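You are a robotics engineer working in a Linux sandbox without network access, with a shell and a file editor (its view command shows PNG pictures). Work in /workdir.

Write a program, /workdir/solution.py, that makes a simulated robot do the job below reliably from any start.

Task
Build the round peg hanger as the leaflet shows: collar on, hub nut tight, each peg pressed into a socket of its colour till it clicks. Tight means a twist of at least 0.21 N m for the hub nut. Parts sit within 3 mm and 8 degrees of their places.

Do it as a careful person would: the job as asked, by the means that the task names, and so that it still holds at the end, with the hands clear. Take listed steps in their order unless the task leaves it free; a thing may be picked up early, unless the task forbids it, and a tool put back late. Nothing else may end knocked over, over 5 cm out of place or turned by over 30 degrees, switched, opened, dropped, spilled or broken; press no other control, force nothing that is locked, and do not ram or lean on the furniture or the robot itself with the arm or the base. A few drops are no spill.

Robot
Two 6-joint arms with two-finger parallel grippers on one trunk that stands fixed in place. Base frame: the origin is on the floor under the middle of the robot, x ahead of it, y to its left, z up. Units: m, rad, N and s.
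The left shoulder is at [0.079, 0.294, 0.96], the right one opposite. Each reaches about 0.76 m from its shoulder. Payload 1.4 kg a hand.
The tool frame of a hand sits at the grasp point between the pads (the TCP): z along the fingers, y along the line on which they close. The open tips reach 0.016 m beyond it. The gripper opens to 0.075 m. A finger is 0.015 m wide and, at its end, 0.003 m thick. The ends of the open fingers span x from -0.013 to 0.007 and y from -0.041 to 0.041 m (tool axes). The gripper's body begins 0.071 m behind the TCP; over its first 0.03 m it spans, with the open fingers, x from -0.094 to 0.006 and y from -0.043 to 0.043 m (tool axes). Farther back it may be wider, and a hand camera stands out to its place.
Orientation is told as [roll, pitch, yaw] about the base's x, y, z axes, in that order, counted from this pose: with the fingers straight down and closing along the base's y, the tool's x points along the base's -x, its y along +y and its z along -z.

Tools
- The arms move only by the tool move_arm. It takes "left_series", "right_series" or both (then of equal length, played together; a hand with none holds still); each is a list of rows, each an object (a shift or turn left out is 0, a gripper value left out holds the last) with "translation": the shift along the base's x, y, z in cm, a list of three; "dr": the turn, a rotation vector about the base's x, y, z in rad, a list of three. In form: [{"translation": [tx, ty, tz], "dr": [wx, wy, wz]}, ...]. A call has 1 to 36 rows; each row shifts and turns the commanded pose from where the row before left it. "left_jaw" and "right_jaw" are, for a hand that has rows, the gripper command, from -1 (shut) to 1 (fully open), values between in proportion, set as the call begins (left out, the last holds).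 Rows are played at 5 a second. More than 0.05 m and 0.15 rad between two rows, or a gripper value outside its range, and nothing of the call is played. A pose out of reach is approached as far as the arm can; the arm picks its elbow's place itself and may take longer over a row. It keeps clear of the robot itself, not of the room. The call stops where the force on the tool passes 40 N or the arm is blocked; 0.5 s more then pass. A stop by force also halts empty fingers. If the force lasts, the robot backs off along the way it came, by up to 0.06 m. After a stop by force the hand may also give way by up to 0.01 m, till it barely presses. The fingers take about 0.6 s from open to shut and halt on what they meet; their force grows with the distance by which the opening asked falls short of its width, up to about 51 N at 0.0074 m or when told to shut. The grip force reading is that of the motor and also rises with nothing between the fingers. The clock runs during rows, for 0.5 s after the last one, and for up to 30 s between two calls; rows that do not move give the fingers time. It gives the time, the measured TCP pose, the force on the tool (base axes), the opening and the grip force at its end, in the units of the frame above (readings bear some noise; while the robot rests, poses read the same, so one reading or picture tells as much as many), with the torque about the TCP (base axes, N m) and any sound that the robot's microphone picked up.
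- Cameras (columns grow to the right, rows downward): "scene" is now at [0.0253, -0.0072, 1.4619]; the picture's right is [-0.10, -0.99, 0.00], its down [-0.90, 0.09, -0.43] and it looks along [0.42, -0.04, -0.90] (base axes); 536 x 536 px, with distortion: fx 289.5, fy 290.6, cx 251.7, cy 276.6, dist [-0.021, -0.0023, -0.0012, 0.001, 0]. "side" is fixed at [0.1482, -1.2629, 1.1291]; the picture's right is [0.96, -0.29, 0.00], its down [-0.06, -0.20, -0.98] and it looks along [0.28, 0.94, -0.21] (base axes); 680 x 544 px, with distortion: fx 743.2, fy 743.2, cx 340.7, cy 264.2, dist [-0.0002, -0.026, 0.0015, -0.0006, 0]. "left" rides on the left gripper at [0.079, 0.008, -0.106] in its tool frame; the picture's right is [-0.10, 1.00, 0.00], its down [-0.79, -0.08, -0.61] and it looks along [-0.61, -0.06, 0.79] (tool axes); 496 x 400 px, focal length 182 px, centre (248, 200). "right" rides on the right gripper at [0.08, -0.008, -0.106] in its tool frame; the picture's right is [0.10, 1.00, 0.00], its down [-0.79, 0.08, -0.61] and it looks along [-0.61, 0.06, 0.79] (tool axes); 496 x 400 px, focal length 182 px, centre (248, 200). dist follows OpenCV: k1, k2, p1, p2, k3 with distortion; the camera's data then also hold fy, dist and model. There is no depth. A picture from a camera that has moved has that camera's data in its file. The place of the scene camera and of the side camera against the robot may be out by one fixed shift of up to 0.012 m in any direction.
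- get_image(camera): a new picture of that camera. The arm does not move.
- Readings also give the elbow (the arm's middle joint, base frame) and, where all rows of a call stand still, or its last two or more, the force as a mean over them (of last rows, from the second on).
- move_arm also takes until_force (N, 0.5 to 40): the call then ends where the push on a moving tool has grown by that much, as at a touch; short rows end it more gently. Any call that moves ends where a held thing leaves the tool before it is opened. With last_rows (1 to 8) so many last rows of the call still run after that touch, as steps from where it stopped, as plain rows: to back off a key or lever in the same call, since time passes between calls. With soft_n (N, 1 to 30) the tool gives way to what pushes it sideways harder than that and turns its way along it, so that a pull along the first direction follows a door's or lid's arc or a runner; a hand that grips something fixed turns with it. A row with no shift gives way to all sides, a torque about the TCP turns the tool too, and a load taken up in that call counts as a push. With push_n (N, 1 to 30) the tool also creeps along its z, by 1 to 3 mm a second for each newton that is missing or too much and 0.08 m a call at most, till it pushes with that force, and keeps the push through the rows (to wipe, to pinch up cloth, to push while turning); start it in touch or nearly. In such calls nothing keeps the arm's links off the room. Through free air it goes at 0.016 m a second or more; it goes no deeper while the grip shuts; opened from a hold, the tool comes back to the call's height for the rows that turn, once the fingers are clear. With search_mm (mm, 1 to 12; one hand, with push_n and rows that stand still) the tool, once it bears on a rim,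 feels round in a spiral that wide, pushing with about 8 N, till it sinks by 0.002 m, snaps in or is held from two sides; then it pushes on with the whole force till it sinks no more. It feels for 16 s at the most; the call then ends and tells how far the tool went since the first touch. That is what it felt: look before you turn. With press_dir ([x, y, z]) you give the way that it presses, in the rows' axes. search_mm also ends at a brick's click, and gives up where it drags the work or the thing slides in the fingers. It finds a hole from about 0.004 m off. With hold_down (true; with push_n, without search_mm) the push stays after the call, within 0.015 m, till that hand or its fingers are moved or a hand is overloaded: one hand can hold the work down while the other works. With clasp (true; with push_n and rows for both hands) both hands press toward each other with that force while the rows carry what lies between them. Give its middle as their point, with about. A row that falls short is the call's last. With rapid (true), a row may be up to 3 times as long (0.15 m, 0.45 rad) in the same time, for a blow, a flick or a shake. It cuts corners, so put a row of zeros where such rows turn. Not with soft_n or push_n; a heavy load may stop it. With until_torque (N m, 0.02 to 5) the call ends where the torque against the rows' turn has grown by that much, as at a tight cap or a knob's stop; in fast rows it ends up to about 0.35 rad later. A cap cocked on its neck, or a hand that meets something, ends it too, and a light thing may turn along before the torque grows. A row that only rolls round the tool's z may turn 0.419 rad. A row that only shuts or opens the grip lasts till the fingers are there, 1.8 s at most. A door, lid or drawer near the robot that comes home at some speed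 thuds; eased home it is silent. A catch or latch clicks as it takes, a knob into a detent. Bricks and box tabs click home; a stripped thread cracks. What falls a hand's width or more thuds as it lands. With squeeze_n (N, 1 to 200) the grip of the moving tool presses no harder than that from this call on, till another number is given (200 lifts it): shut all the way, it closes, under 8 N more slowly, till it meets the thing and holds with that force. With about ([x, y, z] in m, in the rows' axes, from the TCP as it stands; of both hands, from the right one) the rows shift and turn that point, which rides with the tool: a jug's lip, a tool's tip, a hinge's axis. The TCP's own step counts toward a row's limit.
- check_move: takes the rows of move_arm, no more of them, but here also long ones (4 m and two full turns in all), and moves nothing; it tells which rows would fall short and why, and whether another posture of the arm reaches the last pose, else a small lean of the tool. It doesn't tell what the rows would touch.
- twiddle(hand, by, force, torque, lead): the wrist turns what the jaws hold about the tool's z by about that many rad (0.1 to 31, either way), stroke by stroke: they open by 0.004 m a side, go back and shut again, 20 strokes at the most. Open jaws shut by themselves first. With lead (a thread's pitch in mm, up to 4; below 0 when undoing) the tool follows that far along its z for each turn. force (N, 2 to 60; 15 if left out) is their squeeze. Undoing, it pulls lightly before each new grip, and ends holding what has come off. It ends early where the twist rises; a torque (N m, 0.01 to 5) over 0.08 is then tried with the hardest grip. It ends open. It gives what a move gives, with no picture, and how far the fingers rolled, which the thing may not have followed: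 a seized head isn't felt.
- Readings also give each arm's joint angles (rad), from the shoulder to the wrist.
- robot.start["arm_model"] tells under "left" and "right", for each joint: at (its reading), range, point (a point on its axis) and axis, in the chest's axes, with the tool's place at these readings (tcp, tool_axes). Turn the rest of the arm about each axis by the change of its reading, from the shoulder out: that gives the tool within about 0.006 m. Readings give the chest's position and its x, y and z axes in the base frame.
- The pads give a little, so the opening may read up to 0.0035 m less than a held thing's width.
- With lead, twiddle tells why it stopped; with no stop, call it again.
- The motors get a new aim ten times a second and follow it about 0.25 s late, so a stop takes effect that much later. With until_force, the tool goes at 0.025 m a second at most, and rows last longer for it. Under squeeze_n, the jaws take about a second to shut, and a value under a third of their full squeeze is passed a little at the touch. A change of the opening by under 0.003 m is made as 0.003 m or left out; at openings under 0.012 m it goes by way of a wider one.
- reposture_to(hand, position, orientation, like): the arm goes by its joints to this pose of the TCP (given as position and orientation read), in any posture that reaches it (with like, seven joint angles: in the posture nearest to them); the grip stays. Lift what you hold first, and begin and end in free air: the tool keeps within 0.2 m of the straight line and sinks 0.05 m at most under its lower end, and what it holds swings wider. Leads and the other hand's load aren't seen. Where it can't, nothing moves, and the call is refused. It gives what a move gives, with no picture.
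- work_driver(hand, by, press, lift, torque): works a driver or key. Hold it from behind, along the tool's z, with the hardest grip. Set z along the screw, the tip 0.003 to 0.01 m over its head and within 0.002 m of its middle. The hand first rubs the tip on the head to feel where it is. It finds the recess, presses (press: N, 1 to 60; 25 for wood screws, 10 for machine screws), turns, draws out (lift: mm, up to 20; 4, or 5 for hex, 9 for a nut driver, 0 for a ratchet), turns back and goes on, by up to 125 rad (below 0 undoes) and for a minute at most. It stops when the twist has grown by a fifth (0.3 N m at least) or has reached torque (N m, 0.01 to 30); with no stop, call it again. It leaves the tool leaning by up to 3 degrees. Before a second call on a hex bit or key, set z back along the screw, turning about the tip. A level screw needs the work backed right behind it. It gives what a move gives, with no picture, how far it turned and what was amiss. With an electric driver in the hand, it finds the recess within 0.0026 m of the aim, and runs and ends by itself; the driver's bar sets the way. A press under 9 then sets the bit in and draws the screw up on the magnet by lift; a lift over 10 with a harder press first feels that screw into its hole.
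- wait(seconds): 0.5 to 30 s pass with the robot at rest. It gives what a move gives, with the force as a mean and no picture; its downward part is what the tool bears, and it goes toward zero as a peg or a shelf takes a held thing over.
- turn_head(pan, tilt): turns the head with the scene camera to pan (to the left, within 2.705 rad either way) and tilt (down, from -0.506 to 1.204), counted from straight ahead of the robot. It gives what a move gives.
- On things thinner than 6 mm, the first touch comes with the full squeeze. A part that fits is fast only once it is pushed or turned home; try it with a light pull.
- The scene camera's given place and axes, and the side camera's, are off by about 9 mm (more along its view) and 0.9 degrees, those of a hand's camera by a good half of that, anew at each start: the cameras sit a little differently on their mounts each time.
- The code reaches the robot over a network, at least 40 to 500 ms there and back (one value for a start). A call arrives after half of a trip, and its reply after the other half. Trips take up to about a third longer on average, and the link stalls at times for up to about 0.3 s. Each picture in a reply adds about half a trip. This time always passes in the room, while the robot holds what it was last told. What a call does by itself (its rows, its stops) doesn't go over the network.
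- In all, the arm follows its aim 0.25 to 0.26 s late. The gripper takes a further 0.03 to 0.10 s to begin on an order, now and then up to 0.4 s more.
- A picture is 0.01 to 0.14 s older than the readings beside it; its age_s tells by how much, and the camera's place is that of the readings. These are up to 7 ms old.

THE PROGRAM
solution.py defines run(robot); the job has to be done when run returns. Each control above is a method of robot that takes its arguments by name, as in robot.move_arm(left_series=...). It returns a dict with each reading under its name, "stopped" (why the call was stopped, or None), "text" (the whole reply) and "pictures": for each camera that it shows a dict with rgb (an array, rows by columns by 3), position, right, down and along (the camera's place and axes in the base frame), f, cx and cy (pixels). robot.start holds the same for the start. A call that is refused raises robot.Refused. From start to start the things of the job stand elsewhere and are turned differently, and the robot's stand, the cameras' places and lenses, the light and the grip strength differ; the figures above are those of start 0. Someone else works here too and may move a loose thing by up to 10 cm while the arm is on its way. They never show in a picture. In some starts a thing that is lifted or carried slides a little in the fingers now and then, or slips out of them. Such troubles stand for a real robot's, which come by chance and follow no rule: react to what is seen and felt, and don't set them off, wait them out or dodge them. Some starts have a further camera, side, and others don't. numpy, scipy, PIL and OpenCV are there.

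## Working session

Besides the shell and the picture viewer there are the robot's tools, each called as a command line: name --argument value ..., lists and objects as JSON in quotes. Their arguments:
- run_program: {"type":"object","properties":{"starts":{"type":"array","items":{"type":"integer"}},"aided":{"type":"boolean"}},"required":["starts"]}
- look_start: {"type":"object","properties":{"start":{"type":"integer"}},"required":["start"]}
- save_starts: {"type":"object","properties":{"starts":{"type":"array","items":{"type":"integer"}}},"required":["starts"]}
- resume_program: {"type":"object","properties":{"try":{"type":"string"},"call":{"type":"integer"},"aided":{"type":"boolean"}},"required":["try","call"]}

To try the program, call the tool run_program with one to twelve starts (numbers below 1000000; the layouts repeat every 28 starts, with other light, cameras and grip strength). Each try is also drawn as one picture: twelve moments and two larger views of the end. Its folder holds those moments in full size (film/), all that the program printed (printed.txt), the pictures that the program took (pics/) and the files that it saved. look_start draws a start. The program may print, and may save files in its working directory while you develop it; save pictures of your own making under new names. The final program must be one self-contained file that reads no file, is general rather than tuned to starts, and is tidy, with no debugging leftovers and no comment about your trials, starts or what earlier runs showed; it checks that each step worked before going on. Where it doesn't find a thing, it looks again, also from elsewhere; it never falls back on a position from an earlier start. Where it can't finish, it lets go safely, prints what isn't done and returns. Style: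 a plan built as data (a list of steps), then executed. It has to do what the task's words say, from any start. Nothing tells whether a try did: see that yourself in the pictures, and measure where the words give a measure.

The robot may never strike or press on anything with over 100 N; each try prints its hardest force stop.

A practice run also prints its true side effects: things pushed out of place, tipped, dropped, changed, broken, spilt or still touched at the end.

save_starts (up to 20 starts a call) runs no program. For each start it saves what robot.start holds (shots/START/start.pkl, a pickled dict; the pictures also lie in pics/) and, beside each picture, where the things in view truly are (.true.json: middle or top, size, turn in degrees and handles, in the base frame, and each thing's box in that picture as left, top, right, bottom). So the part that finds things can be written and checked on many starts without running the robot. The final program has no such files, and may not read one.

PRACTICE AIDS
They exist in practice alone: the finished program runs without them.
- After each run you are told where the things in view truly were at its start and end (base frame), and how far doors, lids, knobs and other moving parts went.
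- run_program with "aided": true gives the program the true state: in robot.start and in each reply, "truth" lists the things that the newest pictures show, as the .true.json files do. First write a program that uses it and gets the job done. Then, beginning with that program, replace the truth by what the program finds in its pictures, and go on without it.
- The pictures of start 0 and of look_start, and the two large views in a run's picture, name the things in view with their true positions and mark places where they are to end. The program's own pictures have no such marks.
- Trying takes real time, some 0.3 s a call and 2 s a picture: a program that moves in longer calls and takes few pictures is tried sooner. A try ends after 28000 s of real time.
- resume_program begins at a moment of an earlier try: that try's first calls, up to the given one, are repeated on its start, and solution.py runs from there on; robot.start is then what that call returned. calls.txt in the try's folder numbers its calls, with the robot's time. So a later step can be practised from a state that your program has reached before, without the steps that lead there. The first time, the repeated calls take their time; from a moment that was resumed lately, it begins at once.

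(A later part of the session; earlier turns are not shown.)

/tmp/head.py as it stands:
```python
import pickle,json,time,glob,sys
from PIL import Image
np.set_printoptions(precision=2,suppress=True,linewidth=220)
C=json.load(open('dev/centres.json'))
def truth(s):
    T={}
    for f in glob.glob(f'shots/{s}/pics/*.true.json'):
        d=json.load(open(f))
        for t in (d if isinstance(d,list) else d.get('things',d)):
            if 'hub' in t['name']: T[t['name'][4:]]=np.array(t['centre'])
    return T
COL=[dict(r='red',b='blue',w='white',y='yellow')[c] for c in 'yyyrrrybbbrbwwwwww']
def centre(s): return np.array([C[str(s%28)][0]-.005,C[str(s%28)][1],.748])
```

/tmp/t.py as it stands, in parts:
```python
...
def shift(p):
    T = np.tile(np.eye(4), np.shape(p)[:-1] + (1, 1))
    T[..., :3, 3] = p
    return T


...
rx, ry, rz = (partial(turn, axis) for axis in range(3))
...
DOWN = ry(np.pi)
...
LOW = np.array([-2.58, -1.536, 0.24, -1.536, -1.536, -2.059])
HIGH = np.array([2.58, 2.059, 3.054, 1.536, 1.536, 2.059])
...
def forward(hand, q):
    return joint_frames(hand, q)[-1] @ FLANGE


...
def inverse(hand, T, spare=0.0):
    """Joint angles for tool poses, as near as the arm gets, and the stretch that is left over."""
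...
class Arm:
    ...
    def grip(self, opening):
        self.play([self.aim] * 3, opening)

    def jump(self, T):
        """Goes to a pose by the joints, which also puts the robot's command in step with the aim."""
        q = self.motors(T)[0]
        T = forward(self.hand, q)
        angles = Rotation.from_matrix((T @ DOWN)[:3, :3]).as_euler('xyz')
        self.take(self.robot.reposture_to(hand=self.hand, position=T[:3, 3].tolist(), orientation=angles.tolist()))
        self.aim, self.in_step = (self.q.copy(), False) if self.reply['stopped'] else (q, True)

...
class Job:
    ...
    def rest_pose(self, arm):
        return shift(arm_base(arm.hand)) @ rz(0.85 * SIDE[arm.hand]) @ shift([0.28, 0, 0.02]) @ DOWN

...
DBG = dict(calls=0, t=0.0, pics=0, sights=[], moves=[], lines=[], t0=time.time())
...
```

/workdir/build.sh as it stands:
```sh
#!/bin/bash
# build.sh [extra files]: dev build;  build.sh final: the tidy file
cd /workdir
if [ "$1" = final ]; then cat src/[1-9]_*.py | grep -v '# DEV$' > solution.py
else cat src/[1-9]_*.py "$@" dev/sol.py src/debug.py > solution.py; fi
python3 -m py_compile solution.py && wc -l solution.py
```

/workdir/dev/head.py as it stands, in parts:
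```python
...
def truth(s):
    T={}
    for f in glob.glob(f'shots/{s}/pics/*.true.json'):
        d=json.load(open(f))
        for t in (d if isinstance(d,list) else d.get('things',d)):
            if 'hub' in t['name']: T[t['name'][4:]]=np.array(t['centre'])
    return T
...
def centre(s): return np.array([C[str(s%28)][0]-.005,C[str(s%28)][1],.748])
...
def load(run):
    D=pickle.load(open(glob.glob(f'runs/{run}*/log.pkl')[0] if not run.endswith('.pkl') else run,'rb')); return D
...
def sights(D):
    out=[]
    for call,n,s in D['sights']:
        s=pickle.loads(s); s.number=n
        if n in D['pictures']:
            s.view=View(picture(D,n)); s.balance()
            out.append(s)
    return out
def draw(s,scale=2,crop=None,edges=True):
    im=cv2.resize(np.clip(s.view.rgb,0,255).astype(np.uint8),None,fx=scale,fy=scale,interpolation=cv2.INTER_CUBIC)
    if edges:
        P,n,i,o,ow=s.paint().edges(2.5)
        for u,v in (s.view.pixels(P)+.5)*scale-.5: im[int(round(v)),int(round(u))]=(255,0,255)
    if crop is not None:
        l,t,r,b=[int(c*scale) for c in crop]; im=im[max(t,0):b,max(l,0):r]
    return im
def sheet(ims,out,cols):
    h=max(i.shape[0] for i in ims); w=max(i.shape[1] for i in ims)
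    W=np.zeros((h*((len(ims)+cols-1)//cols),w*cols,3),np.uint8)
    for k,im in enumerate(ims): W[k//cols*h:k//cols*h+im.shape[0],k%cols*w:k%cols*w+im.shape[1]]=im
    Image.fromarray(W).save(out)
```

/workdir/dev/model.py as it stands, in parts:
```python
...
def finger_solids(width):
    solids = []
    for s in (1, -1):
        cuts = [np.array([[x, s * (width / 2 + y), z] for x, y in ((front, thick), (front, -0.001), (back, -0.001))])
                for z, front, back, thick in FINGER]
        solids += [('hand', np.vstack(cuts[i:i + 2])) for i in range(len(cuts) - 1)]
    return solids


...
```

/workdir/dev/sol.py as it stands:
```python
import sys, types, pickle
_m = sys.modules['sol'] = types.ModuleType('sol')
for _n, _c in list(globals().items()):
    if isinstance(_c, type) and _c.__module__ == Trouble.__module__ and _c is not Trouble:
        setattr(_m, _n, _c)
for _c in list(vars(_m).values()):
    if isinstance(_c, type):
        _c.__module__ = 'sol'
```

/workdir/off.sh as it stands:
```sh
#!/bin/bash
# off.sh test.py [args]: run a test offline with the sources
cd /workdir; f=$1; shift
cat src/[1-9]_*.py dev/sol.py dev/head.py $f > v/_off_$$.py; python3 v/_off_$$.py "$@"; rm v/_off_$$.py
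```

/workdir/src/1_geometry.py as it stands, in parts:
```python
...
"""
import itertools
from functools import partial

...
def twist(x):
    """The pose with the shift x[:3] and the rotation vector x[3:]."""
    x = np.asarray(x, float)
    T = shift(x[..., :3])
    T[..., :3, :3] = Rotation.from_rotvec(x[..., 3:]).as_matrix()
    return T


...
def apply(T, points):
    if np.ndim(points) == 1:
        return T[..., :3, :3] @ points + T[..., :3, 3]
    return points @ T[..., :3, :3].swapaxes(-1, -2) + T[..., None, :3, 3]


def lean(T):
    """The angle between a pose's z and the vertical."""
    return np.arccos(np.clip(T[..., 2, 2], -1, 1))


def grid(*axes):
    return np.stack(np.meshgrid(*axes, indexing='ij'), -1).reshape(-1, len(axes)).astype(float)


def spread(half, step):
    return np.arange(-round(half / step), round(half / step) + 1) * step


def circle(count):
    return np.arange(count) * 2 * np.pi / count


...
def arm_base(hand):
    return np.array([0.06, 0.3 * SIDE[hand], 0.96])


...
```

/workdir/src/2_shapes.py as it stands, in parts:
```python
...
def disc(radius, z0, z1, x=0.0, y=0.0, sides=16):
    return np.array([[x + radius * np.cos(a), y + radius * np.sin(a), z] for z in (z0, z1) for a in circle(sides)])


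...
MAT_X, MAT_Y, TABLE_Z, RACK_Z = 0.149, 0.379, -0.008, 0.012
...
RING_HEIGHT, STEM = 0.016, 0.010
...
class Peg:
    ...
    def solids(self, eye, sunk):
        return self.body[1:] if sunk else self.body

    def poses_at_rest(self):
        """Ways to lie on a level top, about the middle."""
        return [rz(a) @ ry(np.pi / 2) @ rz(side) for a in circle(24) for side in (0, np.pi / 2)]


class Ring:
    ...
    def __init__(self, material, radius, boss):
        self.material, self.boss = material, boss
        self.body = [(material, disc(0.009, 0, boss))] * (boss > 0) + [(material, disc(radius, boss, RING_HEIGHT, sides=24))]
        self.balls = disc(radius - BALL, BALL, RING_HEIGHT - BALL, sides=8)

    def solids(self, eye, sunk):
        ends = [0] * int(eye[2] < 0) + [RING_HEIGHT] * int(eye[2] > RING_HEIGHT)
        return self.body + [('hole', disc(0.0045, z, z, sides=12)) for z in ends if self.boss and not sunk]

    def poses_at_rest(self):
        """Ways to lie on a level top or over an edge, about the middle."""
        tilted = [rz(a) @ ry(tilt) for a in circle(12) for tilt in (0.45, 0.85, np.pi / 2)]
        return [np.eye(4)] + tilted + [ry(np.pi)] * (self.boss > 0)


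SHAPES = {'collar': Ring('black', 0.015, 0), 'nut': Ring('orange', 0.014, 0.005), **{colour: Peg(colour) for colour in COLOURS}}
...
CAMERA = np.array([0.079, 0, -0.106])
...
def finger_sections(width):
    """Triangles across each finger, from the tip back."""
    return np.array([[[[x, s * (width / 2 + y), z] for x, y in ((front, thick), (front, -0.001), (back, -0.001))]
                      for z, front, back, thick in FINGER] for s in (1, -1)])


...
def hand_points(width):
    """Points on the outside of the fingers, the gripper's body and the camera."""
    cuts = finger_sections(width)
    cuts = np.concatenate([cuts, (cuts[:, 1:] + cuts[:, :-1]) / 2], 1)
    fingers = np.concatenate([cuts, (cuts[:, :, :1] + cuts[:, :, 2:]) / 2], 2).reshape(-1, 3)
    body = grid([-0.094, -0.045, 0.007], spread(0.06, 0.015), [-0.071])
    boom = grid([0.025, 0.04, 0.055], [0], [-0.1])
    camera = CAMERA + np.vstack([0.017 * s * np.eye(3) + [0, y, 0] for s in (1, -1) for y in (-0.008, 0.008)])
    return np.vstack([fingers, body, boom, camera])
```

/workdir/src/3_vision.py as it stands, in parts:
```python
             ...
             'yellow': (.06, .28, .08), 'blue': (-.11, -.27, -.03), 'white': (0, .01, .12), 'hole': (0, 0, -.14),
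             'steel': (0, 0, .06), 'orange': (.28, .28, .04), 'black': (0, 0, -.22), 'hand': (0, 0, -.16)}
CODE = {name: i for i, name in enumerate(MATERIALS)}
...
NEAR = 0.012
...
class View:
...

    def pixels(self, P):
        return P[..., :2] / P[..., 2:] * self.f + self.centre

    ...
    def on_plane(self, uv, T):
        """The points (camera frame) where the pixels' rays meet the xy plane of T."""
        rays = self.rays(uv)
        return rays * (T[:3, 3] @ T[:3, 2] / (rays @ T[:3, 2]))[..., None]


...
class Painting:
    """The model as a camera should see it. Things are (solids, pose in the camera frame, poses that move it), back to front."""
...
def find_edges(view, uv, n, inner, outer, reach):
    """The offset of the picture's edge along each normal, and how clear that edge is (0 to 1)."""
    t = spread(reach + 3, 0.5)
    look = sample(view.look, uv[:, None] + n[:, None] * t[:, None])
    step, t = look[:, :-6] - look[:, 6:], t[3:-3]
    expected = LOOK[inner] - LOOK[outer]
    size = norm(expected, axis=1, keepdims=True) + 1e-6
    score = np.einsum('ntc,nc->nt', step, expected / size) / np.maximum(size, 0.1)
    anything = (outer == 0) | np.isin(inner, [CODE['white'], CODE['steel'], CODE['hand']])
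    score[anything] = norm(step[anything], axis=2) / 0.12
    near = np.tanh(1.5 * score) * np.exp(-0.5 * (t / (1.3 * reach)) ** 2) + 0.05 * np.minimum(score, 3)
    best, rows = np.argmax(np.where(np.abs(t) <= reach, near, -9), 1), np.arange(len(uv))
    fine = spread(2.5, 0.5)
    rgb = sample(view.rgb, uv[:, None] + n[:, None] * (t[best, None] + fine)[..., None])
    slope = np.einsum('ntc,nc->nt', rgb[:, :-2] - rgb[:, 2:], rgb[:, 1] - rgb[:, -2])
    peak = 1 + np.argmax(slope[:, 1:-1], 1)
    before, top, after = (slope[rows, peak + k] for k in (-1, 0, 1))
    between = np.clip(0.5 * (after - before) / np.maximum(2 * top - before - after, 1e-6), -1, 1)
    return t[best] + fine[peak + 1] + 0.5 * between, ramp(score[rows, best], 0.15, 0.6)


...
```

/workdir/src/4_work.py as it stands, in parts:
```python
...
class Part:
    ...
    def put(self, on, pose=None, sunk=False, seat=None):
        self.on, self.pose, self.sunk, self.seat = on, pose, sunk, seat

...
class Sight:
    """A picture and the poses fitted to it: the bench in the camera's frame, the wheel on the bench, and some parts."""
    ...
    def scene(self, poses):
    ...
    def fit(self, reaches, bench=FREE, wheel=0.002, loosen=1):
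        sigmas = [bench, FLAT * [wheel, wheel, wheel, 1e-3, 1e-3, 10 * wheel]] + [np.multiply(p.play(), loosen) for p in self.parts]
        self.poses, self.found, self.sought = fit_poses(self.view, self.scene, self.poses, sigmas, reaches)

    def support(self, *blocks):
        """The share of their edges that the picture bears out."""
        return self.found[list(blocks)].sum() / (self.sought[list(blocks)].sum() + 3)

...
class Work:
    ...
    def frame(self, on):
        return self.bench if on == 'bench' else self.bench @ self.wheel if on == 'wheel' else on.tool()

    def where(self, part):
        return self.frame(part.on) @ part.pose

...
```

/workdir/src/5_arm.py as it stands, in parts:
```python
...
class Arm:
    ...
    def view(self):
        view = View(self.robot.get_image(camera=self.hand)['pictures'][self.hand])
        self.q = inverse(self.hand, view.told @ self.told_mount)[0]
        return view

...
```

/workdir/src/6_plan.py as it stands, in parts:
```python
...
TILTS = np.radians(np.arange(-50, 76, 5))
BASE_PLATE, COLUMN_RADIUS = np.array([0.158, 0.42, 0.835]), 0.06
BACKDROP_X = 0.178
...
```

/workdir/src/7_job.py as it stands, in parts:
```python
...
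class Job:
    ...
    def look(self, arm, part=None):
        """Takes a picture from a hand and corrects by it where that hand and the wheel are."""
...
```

View /workdir/v/a.png

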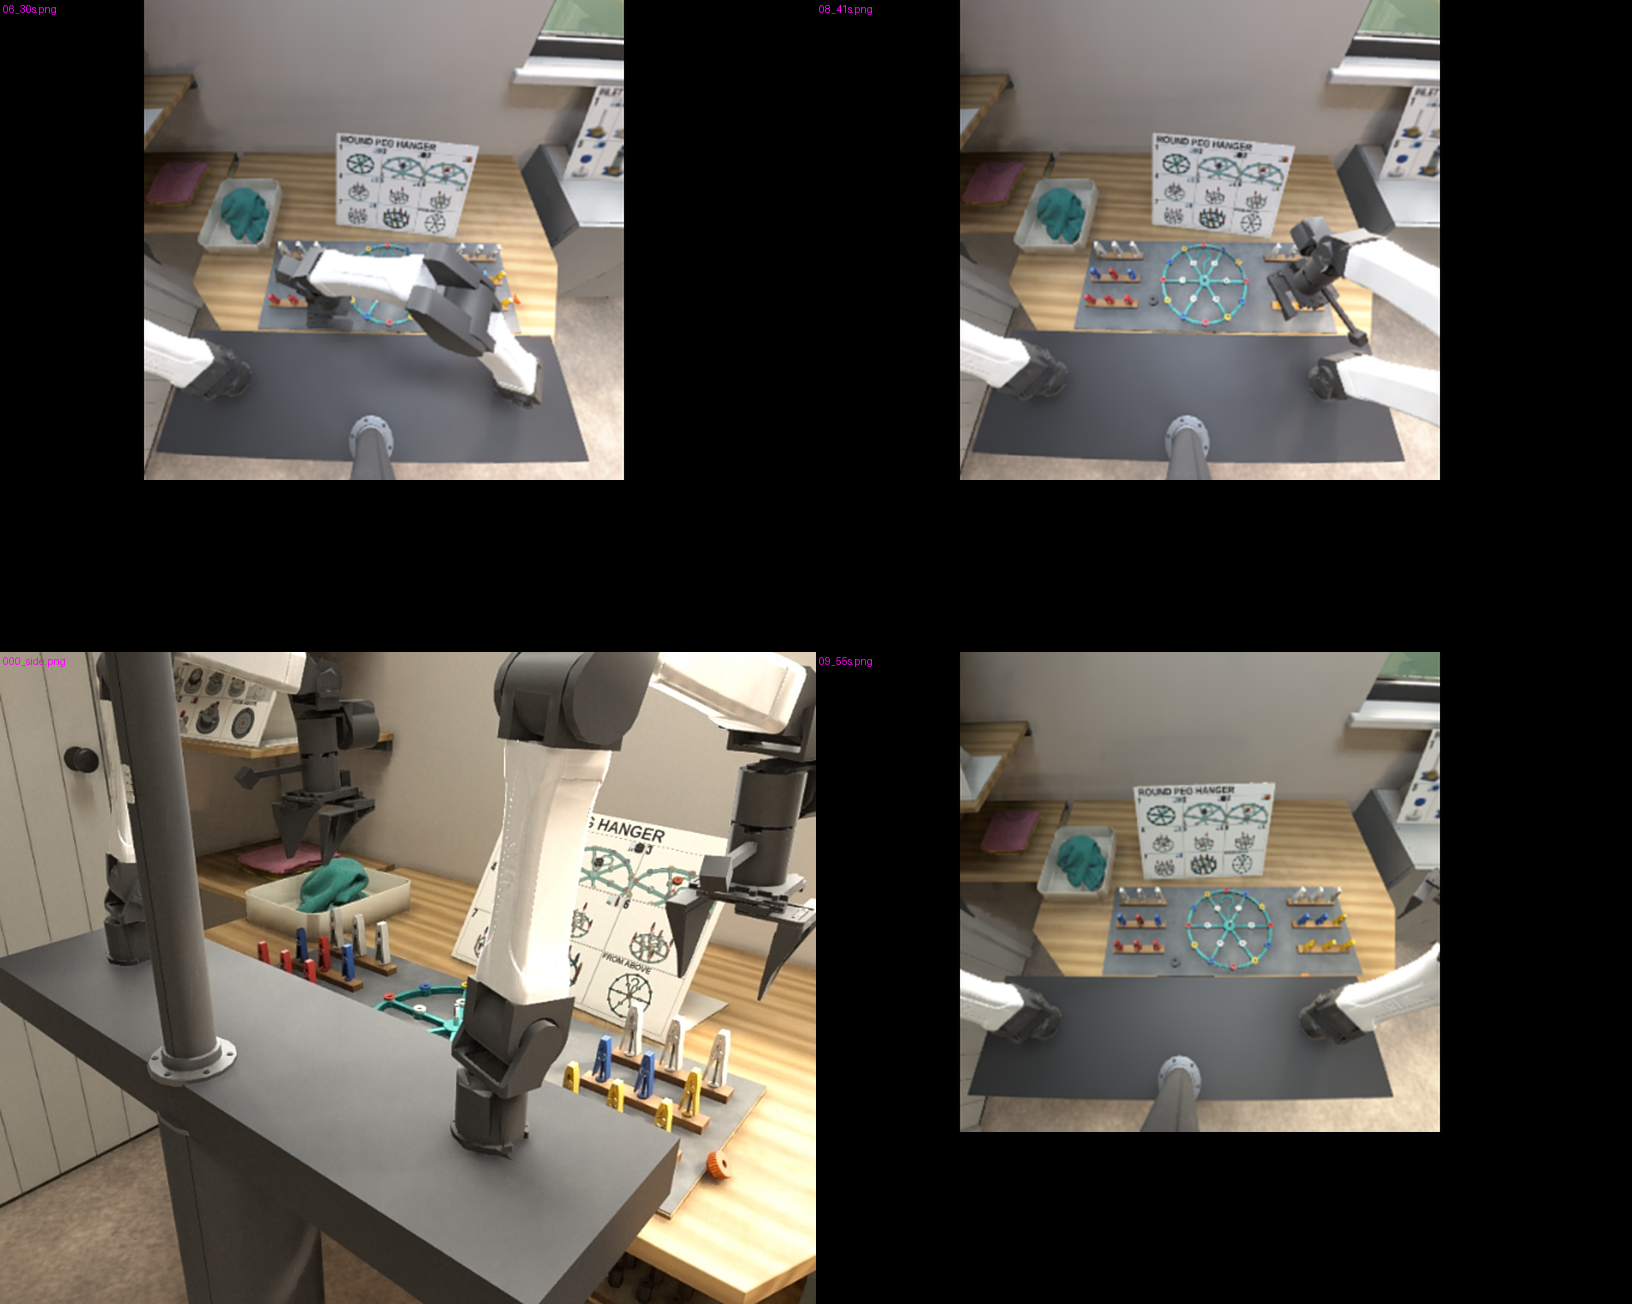

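```bash
cd /workdir && cat > dev/x2.py <<'E'
def run(robot):
    job = Job(robot); a = job.arms[1]; job.arms[0].jump(job.rest_pose(job.arms[0]))
    a.jump(shift([0.36, -0.25, 0.95]) @ DOWN)
    rng = np.random.default_rng(1); out = []
    for opening in (0.04, 0.075):
        a.grip(opening); n = 0
        while n < (600 if opening < .05 else 150):
            p = np.array([rng.uniform(.17, .22), rng.uniform(-.55, .15), rng.uniform(.75, .87)])
            u = rng.random()
            if u > .6: p[1] = rng.uniform(-.45, -.15)
            radial = np.arctan2(p[1] + .3, p[0] + .05)
            d = np.array([-1., 0, 0]) if u < .8 else -np.array([np.cos(radial), np.sin(radial), 0])
            if u < .12: d = np.array([0, 0, -1.]); p[0] = rng.uniform(.1, .2); p[2] = .85
            R = rz(radial * rng.uniform(0, 1) + rng.uniform(-1.7, 1.7)) @ ry(-rng.uniform(-.9, .6)) @ rx(rng.normal() * .15) @ DOWN
            T = shift(p + d * np.arange(-.085, .052, .004)[:, None]) @ R
            q, spare = inverse('right', T)
            ok = (np.minimum(q - LOW, HIGH - q).min(1) > .05) & (spare > .003)
            m = len(ok) if ok.all() else np.argmin(ok)
            if m < 22: continue
            T = T[:m]; poses = np.concatenate([[forward('right', a.aim)], T])
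            rows = [{'translation': (100 * x[:3]).tolist(), 'dr': x[3:].tolist()} for x in map(step_between, poses, poses[1:])]
            r = robot.check_move(right_series=rows); out.append((opening, T, r['text'])); n += 1
    DBG['checks'] = out; DBG['last'] = r
E
./build.sh dev/x2.py
```

```text
1164 solution.py
```

run_program --starts '[49]' --aided true

```text
start 49: the program ran to its end; ended at 288 s after 754 calls; force stops 0; side effects: none; picture: runs/017_start49/film.png
truly, at the start (base frame, m): hub collar middle [0.228, 0.018, 0.756], turned -90.0 degrees; hub nut middle [0.181, -0.353, 0.752], turned -88.0 degrees; hanger peg middle [0.265, 0.072, 0.785], turned -90.0 degrees; hanger peg middle [0.265, -0.427, 0.785], turned -90.0 degrees; hanger peg middle [0.345, 0.182, 0.785], turned -90.0 degrees; hanger peg middle [0.265, 0.127, 0.785], turned -90.0 degrees; hanger peg middle [0.265, -0.482, 0.785], turned -90.0 degrees; hanger peg middle [0.345, 0.072, 0.785], turned -90.0 degrees; hanger peg middle [0.265, 0.182, 0.785], turned -90.0 degrees; hanger peg middle [0.265, -0.372, 0.785], turned -90.0 degrees; hanger peg middle [0.345, -0.427, 0.785], turned -90.0 degrees; hanger peg middle [0.345, 0.127, 0.785], turned -90.0 degrees; hanger peg middle [0.345, -0.482, 0.785], turned -90.0 degrees; hanger peg middle [0.345, -0.372, 0.785], turned -90.0 degrees; large hanger peg middle [0.425, 0.072, 0.792], turned -90.0 degrees; large hanger peg middle [0.425, 0.127, 0.792], turned -90.0 degrees
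truly, at the end (base frame, m): hub collar middle [0.228, 0.018, 0.756], turned -90.0 degrees; hub nut middle [0.181, -0.353, 0.752], turned -88.0 degrees; hanger peg middle [0.265, 0.072, 0.785], turned -90.0 degrees; hanger peg middle [0.265, -0.427, 0.785], turned -90.0 degrees; hanger peg middle [0.345, 0.182, 0.785], turned -90.0 degrees; hanger peg middle [0.265, 0.127, 0.785], turned -90.0 degrees; hanger peg middle [0.265, -0.482, 0.785], turned -90.0 degrees; hanger peg middle [0.345, 0.072, 0.785], turned -90.0 degrees; hanger peg middle [0.265, 0.182, 0.785], turned -90.0 degrees; hanger peg middle [0.265, -0.372, 0.785], turned -90.0 degrees; hanger peg middle [0.345, -0.427, 0.785], turned -90.0 degrees; hanger peg middle [0.345, 0.127, 0.785], turned -90.0 degrees; hanger peg middle [0.345, -0.482, 0.785], turned -90.0 degrees; hanger peg middle [0.345, -0.372, 0.785], turned -90.0 degrees; large hanger peg middle [0.425, 0.072, 0.792], turned -90.0 degrees; large hanger peg middle [0.425, 0.127, 0.792], turned -90.0 degrees
calls 754 sim s 231.8 real s 324
```

```bash
cd /workdir && cat > v/t.py <<'E'
import re,collections
D=load('017'); print(D['last'].keys())
for o,T,t in D['checks'][:5]: print(len(T),t[:520]); print()
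print(collections.Counter(re.sub(r'[\d.]+','#',m) for o,T,t in D['checks'] for m in re.findall(r'row \d+: ([^;]*);',t)[:1]))
E
./off.sh v/t.py
```

```text
dict_keys(['stopped', 'text', 'right hand would fall short', 'truth', 'pictures'])
35 right hand would fall short: row 24, 25, 26, 27, 28, 29, 30, 31, 32, 33, 34, 35 (row 24: the arm would meet the robot's body; short by 0.006 m and 0.0 rad; no clear posture reaches the last pose from here)

35 right hand would fall short: row 23, 24, 25, 26, 27, 28, 29, 30, 31, 32, 33, 34, 35 (row 23: the arm would meet the robot's body; short by 0.007 m and 0.0 rad; no clear posture reaches the last pose from here)

35 right hand would fall short: row 6, 7, 8, 9, 10, 11, 12, 13, 14, 15, 16, 17, 18, 19, 20, 21, 22, 23, 24, 25, 26, 27, 28, 29, 30, 31, 32, 33, 34, 35 (row 6: the arm would meet the robot's body; short by 0.004 m and 0.0 rad; no clear posture reaches the last pose from here)

35 every row is in reach

35 right hand would fall short: row 18, 19, 20, 21, 22, 23, 24, 25, 26, 27, 28, 29, 30, 31, 32, 33, 34, 35 (row 18: the arm would meet the robot's body; short by 0.007 m and 0.0 rad; no clear posture reaches the last pose from here)

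Counter({"the arm would meet the robot's body": 690})
```

```bash
cd /workdir && cat > v/bd.py <<'E'
import re,collections
D=load('017'); B=[];F=[]
for o,T,t in D['checks']:
    m=re.search(r'\(row (\d+): [^;]*; short by ([\d.]+) m and ([\d.]+) rad',t)
    if not m: F.append((o,T[-1])); continue
    n=int(m[1])
    if n==1: continue
    d=(T[1]-T[0])[:3,3]/.004; B.append((o,shift(-d*float(m[2]))@T[n-1],d))
print(len(B),len(F))
E
cat v/bd.py > v/t.py; cat >> v/t.py <<'E'
rows=[]
for o,T,d in B:
    H=hand_points(o); P=apply(T,H)
    plate=(np.abs(P)-BASE_PLATE).max(1); col=np.maximum(norm(P[:,:2]-arm_base('right')[:2],axis=1)-COLUMN_RADIUS,P[:,2]-1.1)
    k=plate.argmin() if plate.min()<col.min() else col.argmin()
    rows.append((o,plate.min(),col.min(),*H[k],*P[k],d[2]))
R=np.array(rows)*1000
def grp(h): return 'cam' if h[0]>50 else 'boom' if h[0]>20 else 'body' if h[2]<-70 else 'fing%d'%(h[2]//-20)
G=collections.defaultdict(list)
for r in R: G[(r[0],'plate' if r[1]<r[2] else 'col',grp(r[3:6]),'top' if r[8]-835>r[6]-158 and r[1]<r[2] else '')].append(min(r[1],r[2]))
for k in sorted(G): print(k,len(G[k]),np.percentile(G[k],[0,10,50,90,100]))
E
./off.sh v/t.py
```

```text
656 60
(np.float64(40.0), 'col', 'body', '') 13 [-6.   -2.89  3.97 19.45 29.02]
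(np.float64(40.0), 'col', 'cam', '') 64 [-22.57 -10.89   5.67  17.08  22.32]
(np.float64(40.0), 'col', 'fing-1', '') 1 [27.34 27.34 27.34 27.34 27.34]
(np.float64(40.0), 'plate', 'body', '') 50 [-12.99  -9.92  -3.56   7.57  26.44]
(np.float64(40.0), 'plate', 'body', 'top') 35 [-4.17 -1.97  3.86 12.29 25.03]
(np.float64(40.0), 'plate', 'cam', '') 13 [ 0.68  9.37 14.83 20.65 20.97]
(np.float64(40.0), 'plate', 'cam', 'top') 11 [ 8.02  8.78 16.48 24.96 25.7 ]
(np.float64(40.0), 'plate', 'fing-1', '') 167 [-27.96  -5.87   7.86  10.59  24.05]
(np.float64(40.0), 'plate', 'fing-1', 'top') 57 [ 7.49 10.63 19.02 26.1  30.55]
(np.float64(40.0), 'plate', 'fing0', '') 24 [ 8.78 10.07 11.89 14.55 15.52]
(np.float64(40.0), 'plate', 'fing0', 'top') 12 [10.52 11.48 13.08 17.26 34.33]
(np.float64(40.0), 'plate', 'fing1', '') 15 [ 6.62  7.9  11.88 15.2  17.83]
(np.float64(40.0), 'plate', 'fing1', 'top') 5 [11.79 12.1  13.53 14.77 14.83]
(np.float64(40.0), 'plate', 'fing2', '') 46 [ 4.7   6.5   8.65 13.7  33.88]
(np.float64(40.0), 'plate', 'fing2', 'top') 14 [ 7.88  8.59 13.11 20.27 25.47]
(np.float64(75.0), 'col', 'cam', '') 12 [-26.83  -2.72   3.58  15.78  18.81]
(np.float64(75.0), 'col', 'fing-1', '') 1 [6.75 6.75 6.75 6.75 6.75]
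(np.float64(75.0), 'plate', 'body', '') 10 [ 3.76  4.96  7.61 10.25 12.85]
(np.float64(75.0), 'plate', 'body', 'top') 2 [13.79 16.3  26.36 36.43 38.94]
(np.float64(75.0), 'plate', 'cam', '') 3 [ 1.36  3.54 12.24 15.29 16.05]
(np.float64(75.0), 'plate', 'cam', 'top') 1 [12.17 12.17 12.17 12.17 12.17]
(np.float64(75.0), 'plate', 'fing-1', '') 45 [-11.58  -7.03   8.    10.04  13.28]
(np.float64(75.0), 'plate', 'fing-1', 'top') 14 [ 9.54 10.13 16.56 23.78 25.71]
(np.float64(75.0), 'plate', 'fing0', '') 7 [10.83 10.87 12.98 13.73 14.04]
(np.float64(75.0), 'plate', 'fing0', 'top') 3 [13.78 13.86 14.18 15.7  16.08]
(np.float64(75.0), 'plate', 'fing1', '') 5 [ 9.1   9.43 10.16 17.41 21.36]
(np.float64(75.0), 'plate', 'fing1', 'top') 1 [13.97 13.97 13.97 13.97 13.97]
(np.float64(75.0), 'plate', 'fing2', '') 22 [ 5.77  6.25  8.51 12.48 24.82]
(np.float64(75.0), 'plate', 'fing2', 'top') 3 [ 8.64  9.72 14.01 24.12 26.65]
```

```bash
cd /workdir && cat v/bd.py > v/t.py; cat >> v/t.py <<'E'
from scipy.optimize import least_squares
TB=np.array([b[1] for b in B]); O=np.array([b[0] for b in B]); TF=np.array([f[1] for f in F]); OF=np.array([f[0] for f in F])
def sdf(d): return norm(np.maximum(d,0),axis=-1)+np.minimum(d.max(-1),0)
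def pts(p,o):
    c=finger_sections(o); c=np.concatenate([c,(c[:,1:]+c[:,:-1])/2],1); f=np.concatenate([c,(c[:,:,:1]+c[:,:,2:])/2],2).reshape(-1,3)
    body=grid(np.linspace(p['bx0'],p['bx1'],3),np.linspace(-p['by'],p['by'],7),[p['bz']])
    drum=disc(p['dr'],-.10,-.16,p['dx'],sides=12)
    cam=CAMERA+np.array([[p['cx'],0,p['cz']]])
    return np.vstack([f,body,drum,cam]),np.r_[np.zeros(len(f)),np.zeros(len(body)+len(drum)),p['cr']]
def gap(p,T,O,full=False):
    out=np.zeros(len(T)); who=np.zeros((len(T),2),int)
    for o in (.04,.075):
        H,r=pts(p,o); P=apply(T[O==o],H)
        pl=sdf(np.abs(P-[0,0,(p['top']+p['bot'])/2])-[p['px'],p['py'],(p['top']-p['bot'])/2])-r
        co=sdf(np.stack([norm(P[...,:2]-arm_base('right')[:2],axis=2)-p['r'],P[...,2]-p['ct']],-1))-r
        g=np.minimum(pl,co); out[O==o]=g.min(1); who[O==o,0]=g.argmin(1)-len(H); who[O==o,1]=co.min(1)<pl.min(1)
    return (out,who) if full else out
p0=dict(px=.168,py=.43,top=.848,bot=.78,r=.06,ct=1.0,bx0=-.09,bx1=0,by=.045,bz=-.071,dr=.03,dx=-.044,cx=0,cz=0,cr=.02); N=list(p0)
def res(x):
    p=dict(zip(N,x)); return np.r_[gap(p,TB,O),np.minimum(gap(p,TF,OF),0),(x-list(p0.values()))*.05]*1000
s=least_squares(res,np.array(list(p0.values()),float),loss='soft_l1',x_scale=.01,diff_step=None); p=dict(zip(N,s.x)); print({k:round(v*1000,1) for k,v in p.items()})
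g,who=gap(p,TB,O,True); g*=1000
G=collections.defaultdict(list)
for a,w in zip(g,who): G[('cam' if w[0]==-1 else 'drum' if w[0]>=-25 else 'body' if w[0]>=-46 else 'fing',w[1])].append(a)
for k in sorted(G): print(k,len(G[k]),np.percentile(G[k],[0,10,50,90,100]))
for i in np.argsort(-g)[:14]: print(round(g[i]),who[i],TB[i][:3,3]*1000,apply(TB[i],CAMERA)*1000,inverse('right',TB[i])[0])
E
./off.sh v/t.py | sed 's/np.float64//g'
```

```text
656 60
{'px': (165.8), 'py': (434.0), 'top': (860.8), 'bot': (794.1), 'r': (65.3), 'ct': (1008.1), 'bx0': (-93.2), 'bx1': (-11.0), 'by': (45.5), 'bz': (-53.3), 'dr': (42.6), 'dx': (-54.1), 'cx': (0.4), 'cz': (-11.5), 'cr': (16.8)}
('body', np.int64(0)) 56 [-2.95 -1.93  0.09  4.27 14.44]
('cam', np.int64(0)) 31 [-6.66 -3.55 -0.02 10.65 11.11]
('cam', np.int64(1)) 59 [-23.13 -16.13  -0.01  10.09  13.12]
('drum', np.int64(0)) 10 [-9.04 -5.47  0.64  4.93  8.89]
('drum', np.int64(1)) 1 [-1.15 -1.15 -1.15 -1.15 -1.15]
('fing', np.int64(0)) 497 [-3.64 -1.48 -0.04  1.5  16.52]
('fing', np.int64(1)) 2 [1.49 1.92 3.67 5.41 5.85]
17 [-74   0] [ 249.71 -373.    841.96] [ 219.51 -353.67  969.21] [-0.96  0.22  2.44  0.7   0.57 -0.71]
14 [-40   0] [ 250.37 -172.73  783.3 ] [ 286.69 -222.19  900.39] [ 0.82  0.43  2.24  0.7  -0.09  1.08]
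13 [-1  1] [ 223.57 -395.04  862.35] [ 156.82 -319.09  947.51] [-0.71 -0.33  2.58  0.62  0.12 -0.35]
13 [-71   0] [ 233.19 -371.37  850.04] [ 221.26 -400.54  978.43] [-0.98  0.59  2.14  1.13  0.55 -0.45]
12 [-1  1] [ 231.29 -310.64  832.2 ] [ 154.53 -286.7   937.14] [-0.2  -0.06  2.51  0.66  0.09 -0.22]
12 [-104    0] [211.01  22.71 814.65] [312.33 -32.45 879.22] [1.05 0.56 1.78 0.89 0.42 1.53]
11 [-1  1] [ 220.35 -274.5   841.39] [ 144.88 -259.84  948.93] [ 0.01 -0.09  2.5   0.73  0.07 -0.29]
11 [-1  1] [ 220.47 -335.08  818.53] [ 154.05 -299.7   927.22] [-0.41 -0.    2.54  0.61  0.13 -0.25]
11 [-1  0] [ 275.39 -136.58  758.9 ] [196.88 -51.29 822.45] [ 0.76  0.41  2.31  0.46 -0.43 -1.56]
11 [-1  0] [ 272.94 -197.6   769.47] [ 196.03 -100.43  815.49] [ 0.68  0.44  2.29  0.64 -0.58 -1.46]
11 [-1  0] [ 273.78 -259.21  758.3 ] [ 196.36 -179.24  829.62] [ 0.26  0.19  2.66  0.12 -0.32 -1.03]
11 [-1  0] [ 266.34 -311.74  785.98] [ 195.62 -211.7   835.67] [ 0.23  0.12  2.62  0.33 -0.57 -1.01]
10 [-1  1] [ 220.42 -268.05  838.91] [ 132.35 -241.39  933.84] [ 0.19 -0.2   2.58  0.67 -0.1  -0.42]
10 [-1  1] [ 216.97 -428.75  868.14] [ 140.27 -352.61  944.27] [-0.65 -0.31  2.53  0.61 -0.07 -0.09]
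```

```bash
cd /workdir
python3 - <<'E'
import re
def sub(f,a,b,n=1):
    s=open(f).read(); assert s.count(a)>=1,(f,a); open(f,'w').write(s.replace(a,b) if n==0 else s.replace(a,b,n))
sub('src/1_geometry.py','import itertools\n','import copy\nimport itertools\n')
sub('src/2_shapes.py','''        self.material, self.boss = material, boss
        self.body = [(material, disc(0.009, 0, boss))] * (boss > 0) + [(material, disc(radius, boss, RING_HEIGHT, sides=24))]
''','''        self.material, self.boss = material, boss
        self.drums = [(0.009, 0, boss)] * (boss > 0) + [(radius, boss, RING_HEIGHT)]
''')
sub('src/2_shapes.py','''        ends = [0] * int(eye[2] < 0) + [RING_HEIGHT] * int(eye[2] > RING_HEIGHT)
        return self.body + [('hole', disc(0.0045, z, z, sides=12)) for z in ends if self.boss and not sunk]
''','''        solids = []
        for radius, z0, z1 in self.drums[::1 if eye[2] > self.boss else -1]:
            solids.append((self.material, disc(radius, z0, z1, sides=24)))
            solids += [('face', disc(radius, z, z, sides=24)) for z, shows in ((z0, eye[2] < z0), (z1, eye[2] > z1)) if shows]
        ends = [z for z, shows in ((0, eye[2] < 0), (RING_HEIGHT, eye[2] > RING_HEIGHT)) if shows and not sunk]
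        return solids + [('hole', disc(0.0043, z, z, sides=12)) for z in ends]
''')
sub('src/2_shapes.py','''    return np.array([[x + radius * np.cos(a), y + radius * np.sin(a), z] for z in (z0, z1) for a in circle(sides)])''',
'''    rim = np.tile(circle(sides), 2)
    return np.column_stack([x + radius * np.cos(rim), y + radius * np.sin(rim), np.repeat([z0, z1], sides)])''')
sub('src/2_shapes.py','''    body = grid([-0.094, -0.045, 0.007], spread(0.06, 0.015), [-0.071])''','''    body = np.vstack([grid([-0.094, -0.05, -0.008], spread(0.045, 0.015), [-0.056]), disc(0.043, -0.1, -0.16, -0.054, sides=8)])''')
sub('src/2_shapes.py','''    camera = CAMERA + np.vstack([0.017 * s * np.eye(3) + [0, y, 0] for s in (1, -1) for y in (-0.008, 0.008)])''',
'''    camera = CAMERA + grid([-0.016, 0.016], [-0.02, 0.02], [-0.02, 0.013])''')
sub('src/3_vision.py',"'steel': (0, 0, .06),","'steel': (0, 0, .06), 'face': (0, 0, .06),")
sub('src/3_vision.py',"anything = (outer == 0) | np.isin(inner, [CODE['white'], CODE['steel'], CODE['hand']])",
"anything = np.isin(outer, [0, CODE['face']]) | np.isin(inner, [CODE[name] for name in ('white', 'steel', 'face', 'hand')])")
sub('src/3_vision.py','''    def pixels(self, P):''','''    def window(self, P, radius):
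        """The part of the picture around a point in the camera's frame."""
        half = min(int(radius * self.f / max(P[2], NEAR)), self.h // 2)
        u, v = np.clip(np.round(self.pixels(P)) - half, 0, [self.w - 2 * half, self.h - 2 * half]).astype(int)
        window = copy.copy(self)
        window.rgb, window.look = (image[v:v + 2 * half, u:u + 2 * half] for image in (self.rgb, self.look))
        window.centre, window.h, window.w = self.centre - [u, v], 2 * half, 2 * half
        return window

    def pixels(self, P):''')
sub('src/6_plan.py','''BASE_PLATE, COLUMN_RADIUS = np.array([0.158, 0.42, 0.835]), 0.06''','''BASE_PLATE, COLUMN_RADIUS = np.array([0.166, 0.434, 0.861]), 0.07''')
E
cat > src/4a.py <<'E'
E
rm src/4a.py
cat > v/id.py <<'E'
def rest(shape, R, xy):
    """A part turned by R with its middle above xy, let down on the mat or the table."""
    corners = np.vstack([points for _, points in shape.solids(np.zeros(3), False)]) - shape.middle
    P = apply(R, corners) + [*xy, 0]
    floor = np.where((np.abs(P[:, 0]) < MAT_X) & (np.abs(P[:, 1]) < MAT_Y), 0, TABLE_Z)
    return shift([*xy, (floor - P[:, 2]).max()]) @ R @ shift(-shape.middle)

class Patch:
    """The picture around a spot of the bench, as far as it differs from the bare top."""
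    def __init__(self, sight, spot, shape, reach):
        self.bench, self.shape = sight.poses[0], shape
        self.view = sight.view.window(apply(self.bench, spot), shape.surround + reach)
        solid = (painting := Painting(self.view, sight.scene(sight.poses)[0])).solid[::2, ::2]
        self.bare, self.odd = np.zeros(solid.shape, np.float32), np.zeros_like(self.view.look)
        for top in (solid <= 1, solid == 2):
            if top.any():
                self.odd[top] = self.view.look[top] - np.median(self.view.look[top], axis=0)
                self.bare += cv2.erode(top.astype(np.float32), np.ones((3, 3)))
        self.odd *= self.bare[..., None] * (BW if shape.material not in ('black','white') else 1)

    def masks(self, pose):
        T = self.bench @ pose
        painting = Painting(self.view, [(self.shape.solids(inv(T)[:3, 3], False), T, [])])
        materials = painting.material[painting.solid]
        return [cv2.resize((materials == m).astype(np.float32), self.bare.shape, interpolation=cv2.INTER_AREA) for m in set(painting.material[1:])]

    def score(self, pose):
        return sum((np.tensordot(m, self.odd, 2) ** 2).sum() / ((m * self.bare).sum() + 1) for m in self.masks(pose))

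    def slide(self, pose):
        score = sum((cv2.filter2D(self.odd, -1, m, borderType=0) ** 2).sum(2) / (cv2.filter2D(self.bare, -1, m, borderType=0) + 1) for m in self.masks(pose))
        v, u = np.unravel_index(np.argmax(score), score.shape)
        middle = self.bench @ shift(apply(pose, self.shape.middle))
        at = self.view.on_plane(self.view.pixels(middle[:3, 3]) + [u - self.view.w // 2, v - self.view.h // 2], middle)
        return apply(inv(self.bench), at)[:2]
BW=np.array([1,1,1.],np.float32)
def identify(sight, kind, spot, reach=0.012, top=5):
    shape = SHAPES[kind]; patch = Patch(sight, spot, shape, reach)
    poses = [rest(shape, R, patch.slide(rest(shape, R, spot[:2]))) for R in shape.poses_at_rest()]
    sc = np.array([patch.score(T) for T in poses])
    out = []
    for i in np.argsort(-sc)[:top]:
        M = shift(shape.middle); R0 = poses[i].copy(); R0[:3, 3] = 0; xy = apply(poses[i], shape.middle)[:2]
        f = lambda x: rest(shape, R0 @ twist([0,0,0,x[2]*.12, x[3]*.12, 0]), xy + x[:2] * .001)
        from scipy.optimize import minimize
        r = minimize(lambda x: -patch.score(f(x)), np.zeros(4), method='Nelder-Mead', options=dict(initial_simplex=np.vstack([np.zeros(4), np.eye(4)]), maxfev=70))
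        out.append((-r.fun, f(r.x), sc[i]))
    out.sort(key=lambda o: -o[0])
    return out, patch
E
cat v/id.py > v/t.py; cat >> v/t.py <<'E'
ims=[]
for r,L in [('015',3)]+[('016_start%d'%s,s%28) for s in (70,49,48,63,37,33,28)]:
    S=sights(load(r))[3:-1]; tr=truth(L)
    for k,s in enumerate(S):
        kind='collar' if k<(3 if L==5 and 0 else 2) else 'nut'
        if kind not in tr: continue
        c=tr[kind]-centre(L); spot=np.r_[c[:2]+[.004,-.003],.005]
        t=time.time(); out,patch=identify(s,kind,spot); t=time.time()-t
        sc,T,_=out[0]; sh=SHAPES[kind]
        part=s.work.parts[0 if kind=='collar' else 1]; part.put('bench',T); s2=Sight(s.work,s.view,s.poses[0],[part],s.arm); s2.fit((3,2,2),bench=[1e-5]*6,wheel=1e-5); T2=s2.poses[2]
        d=lambda T:'%s t%3.0f a%4.0f'%((apply(T,sh.middle)-c)*1000,np.degrees(lean(T)),np.degrees(np.arctan2(T[1,2],T[0,2])))
        print(L,kind,'%.1fs'%t,d(T),'|',d(T2),'sup %.2f'%s2.support(2),'sc %.1f'%sc,[('%.2f'%(o[0]/sc),round(np.degrees(np.arccos(np.clip(o[1][:3,2]@T[:3,2],-1,1))))) for o in out[1:] if o[1][:3,2]@T[:3,2]<.96][:1])
        uv=s.view.pixels(apply(s.poses[0],spot)); ims.append(draw(s2,4,(uv[0]-26,uv[1]-26,uv[0]+26,uv[1]+26))); part.put(None)
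sheet(ims,'v/a.png',8)
E
./off.sh v/t.py
```

```text
Traceback (most recent call last):
  File "/workdir/v/_off_4586.py", line 1178, in <module>
    part=s.work.parts[0 if kind=='collar' else 1]; part.put('bench',T); s2=Sight(s.work,s.view,s.poses[0],[part],s.arm); s2.fit((3,2,2),bench=[1e-5]*6,wheel=1e-5); T2=s2.poses[2]
                                                                                                                         ~~~~~~^^^^^^^^^^^^^^^^^^^^^^^^^^^^^^^^^^^
  File "/workdir/v/_off_4586.py", line 591, in fit
    self.poses, self.found, self.sought = fit_poses(self.view, self.scene, self.poses, sigmas, reaches)
                                          ~~~~~~~~~^^^^^^^^^^^^^^^^^^^^^^^^^^^^^^^^^^^^^^^^^^^^^^^^^^^^
  File "/workdir/v/_off_4586.py", line 463, in fit_poses
    things, frames = scene(poses)
                     ~~~~~^^^^^^^
  File "/workdir/v/_off_4586.py", line 574, in scene
    thing = (part.shape.solids(inv(T)[:3, 3], part.sunk), T, blocks)
             ~~~~~~~~~~~~~~~~~^^^^^^^^^^^^^^^^^^^^^^^^^^
  File "/workdir/v/_off_4586.py", line 236, in solids
    for radius, z0, z1 in self.drums[::1 if eye[2] > self.boss else -1]:
                          ^^^^^^^^^^
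AttributeError: 'Ring' object has no attribute 'drums'
```

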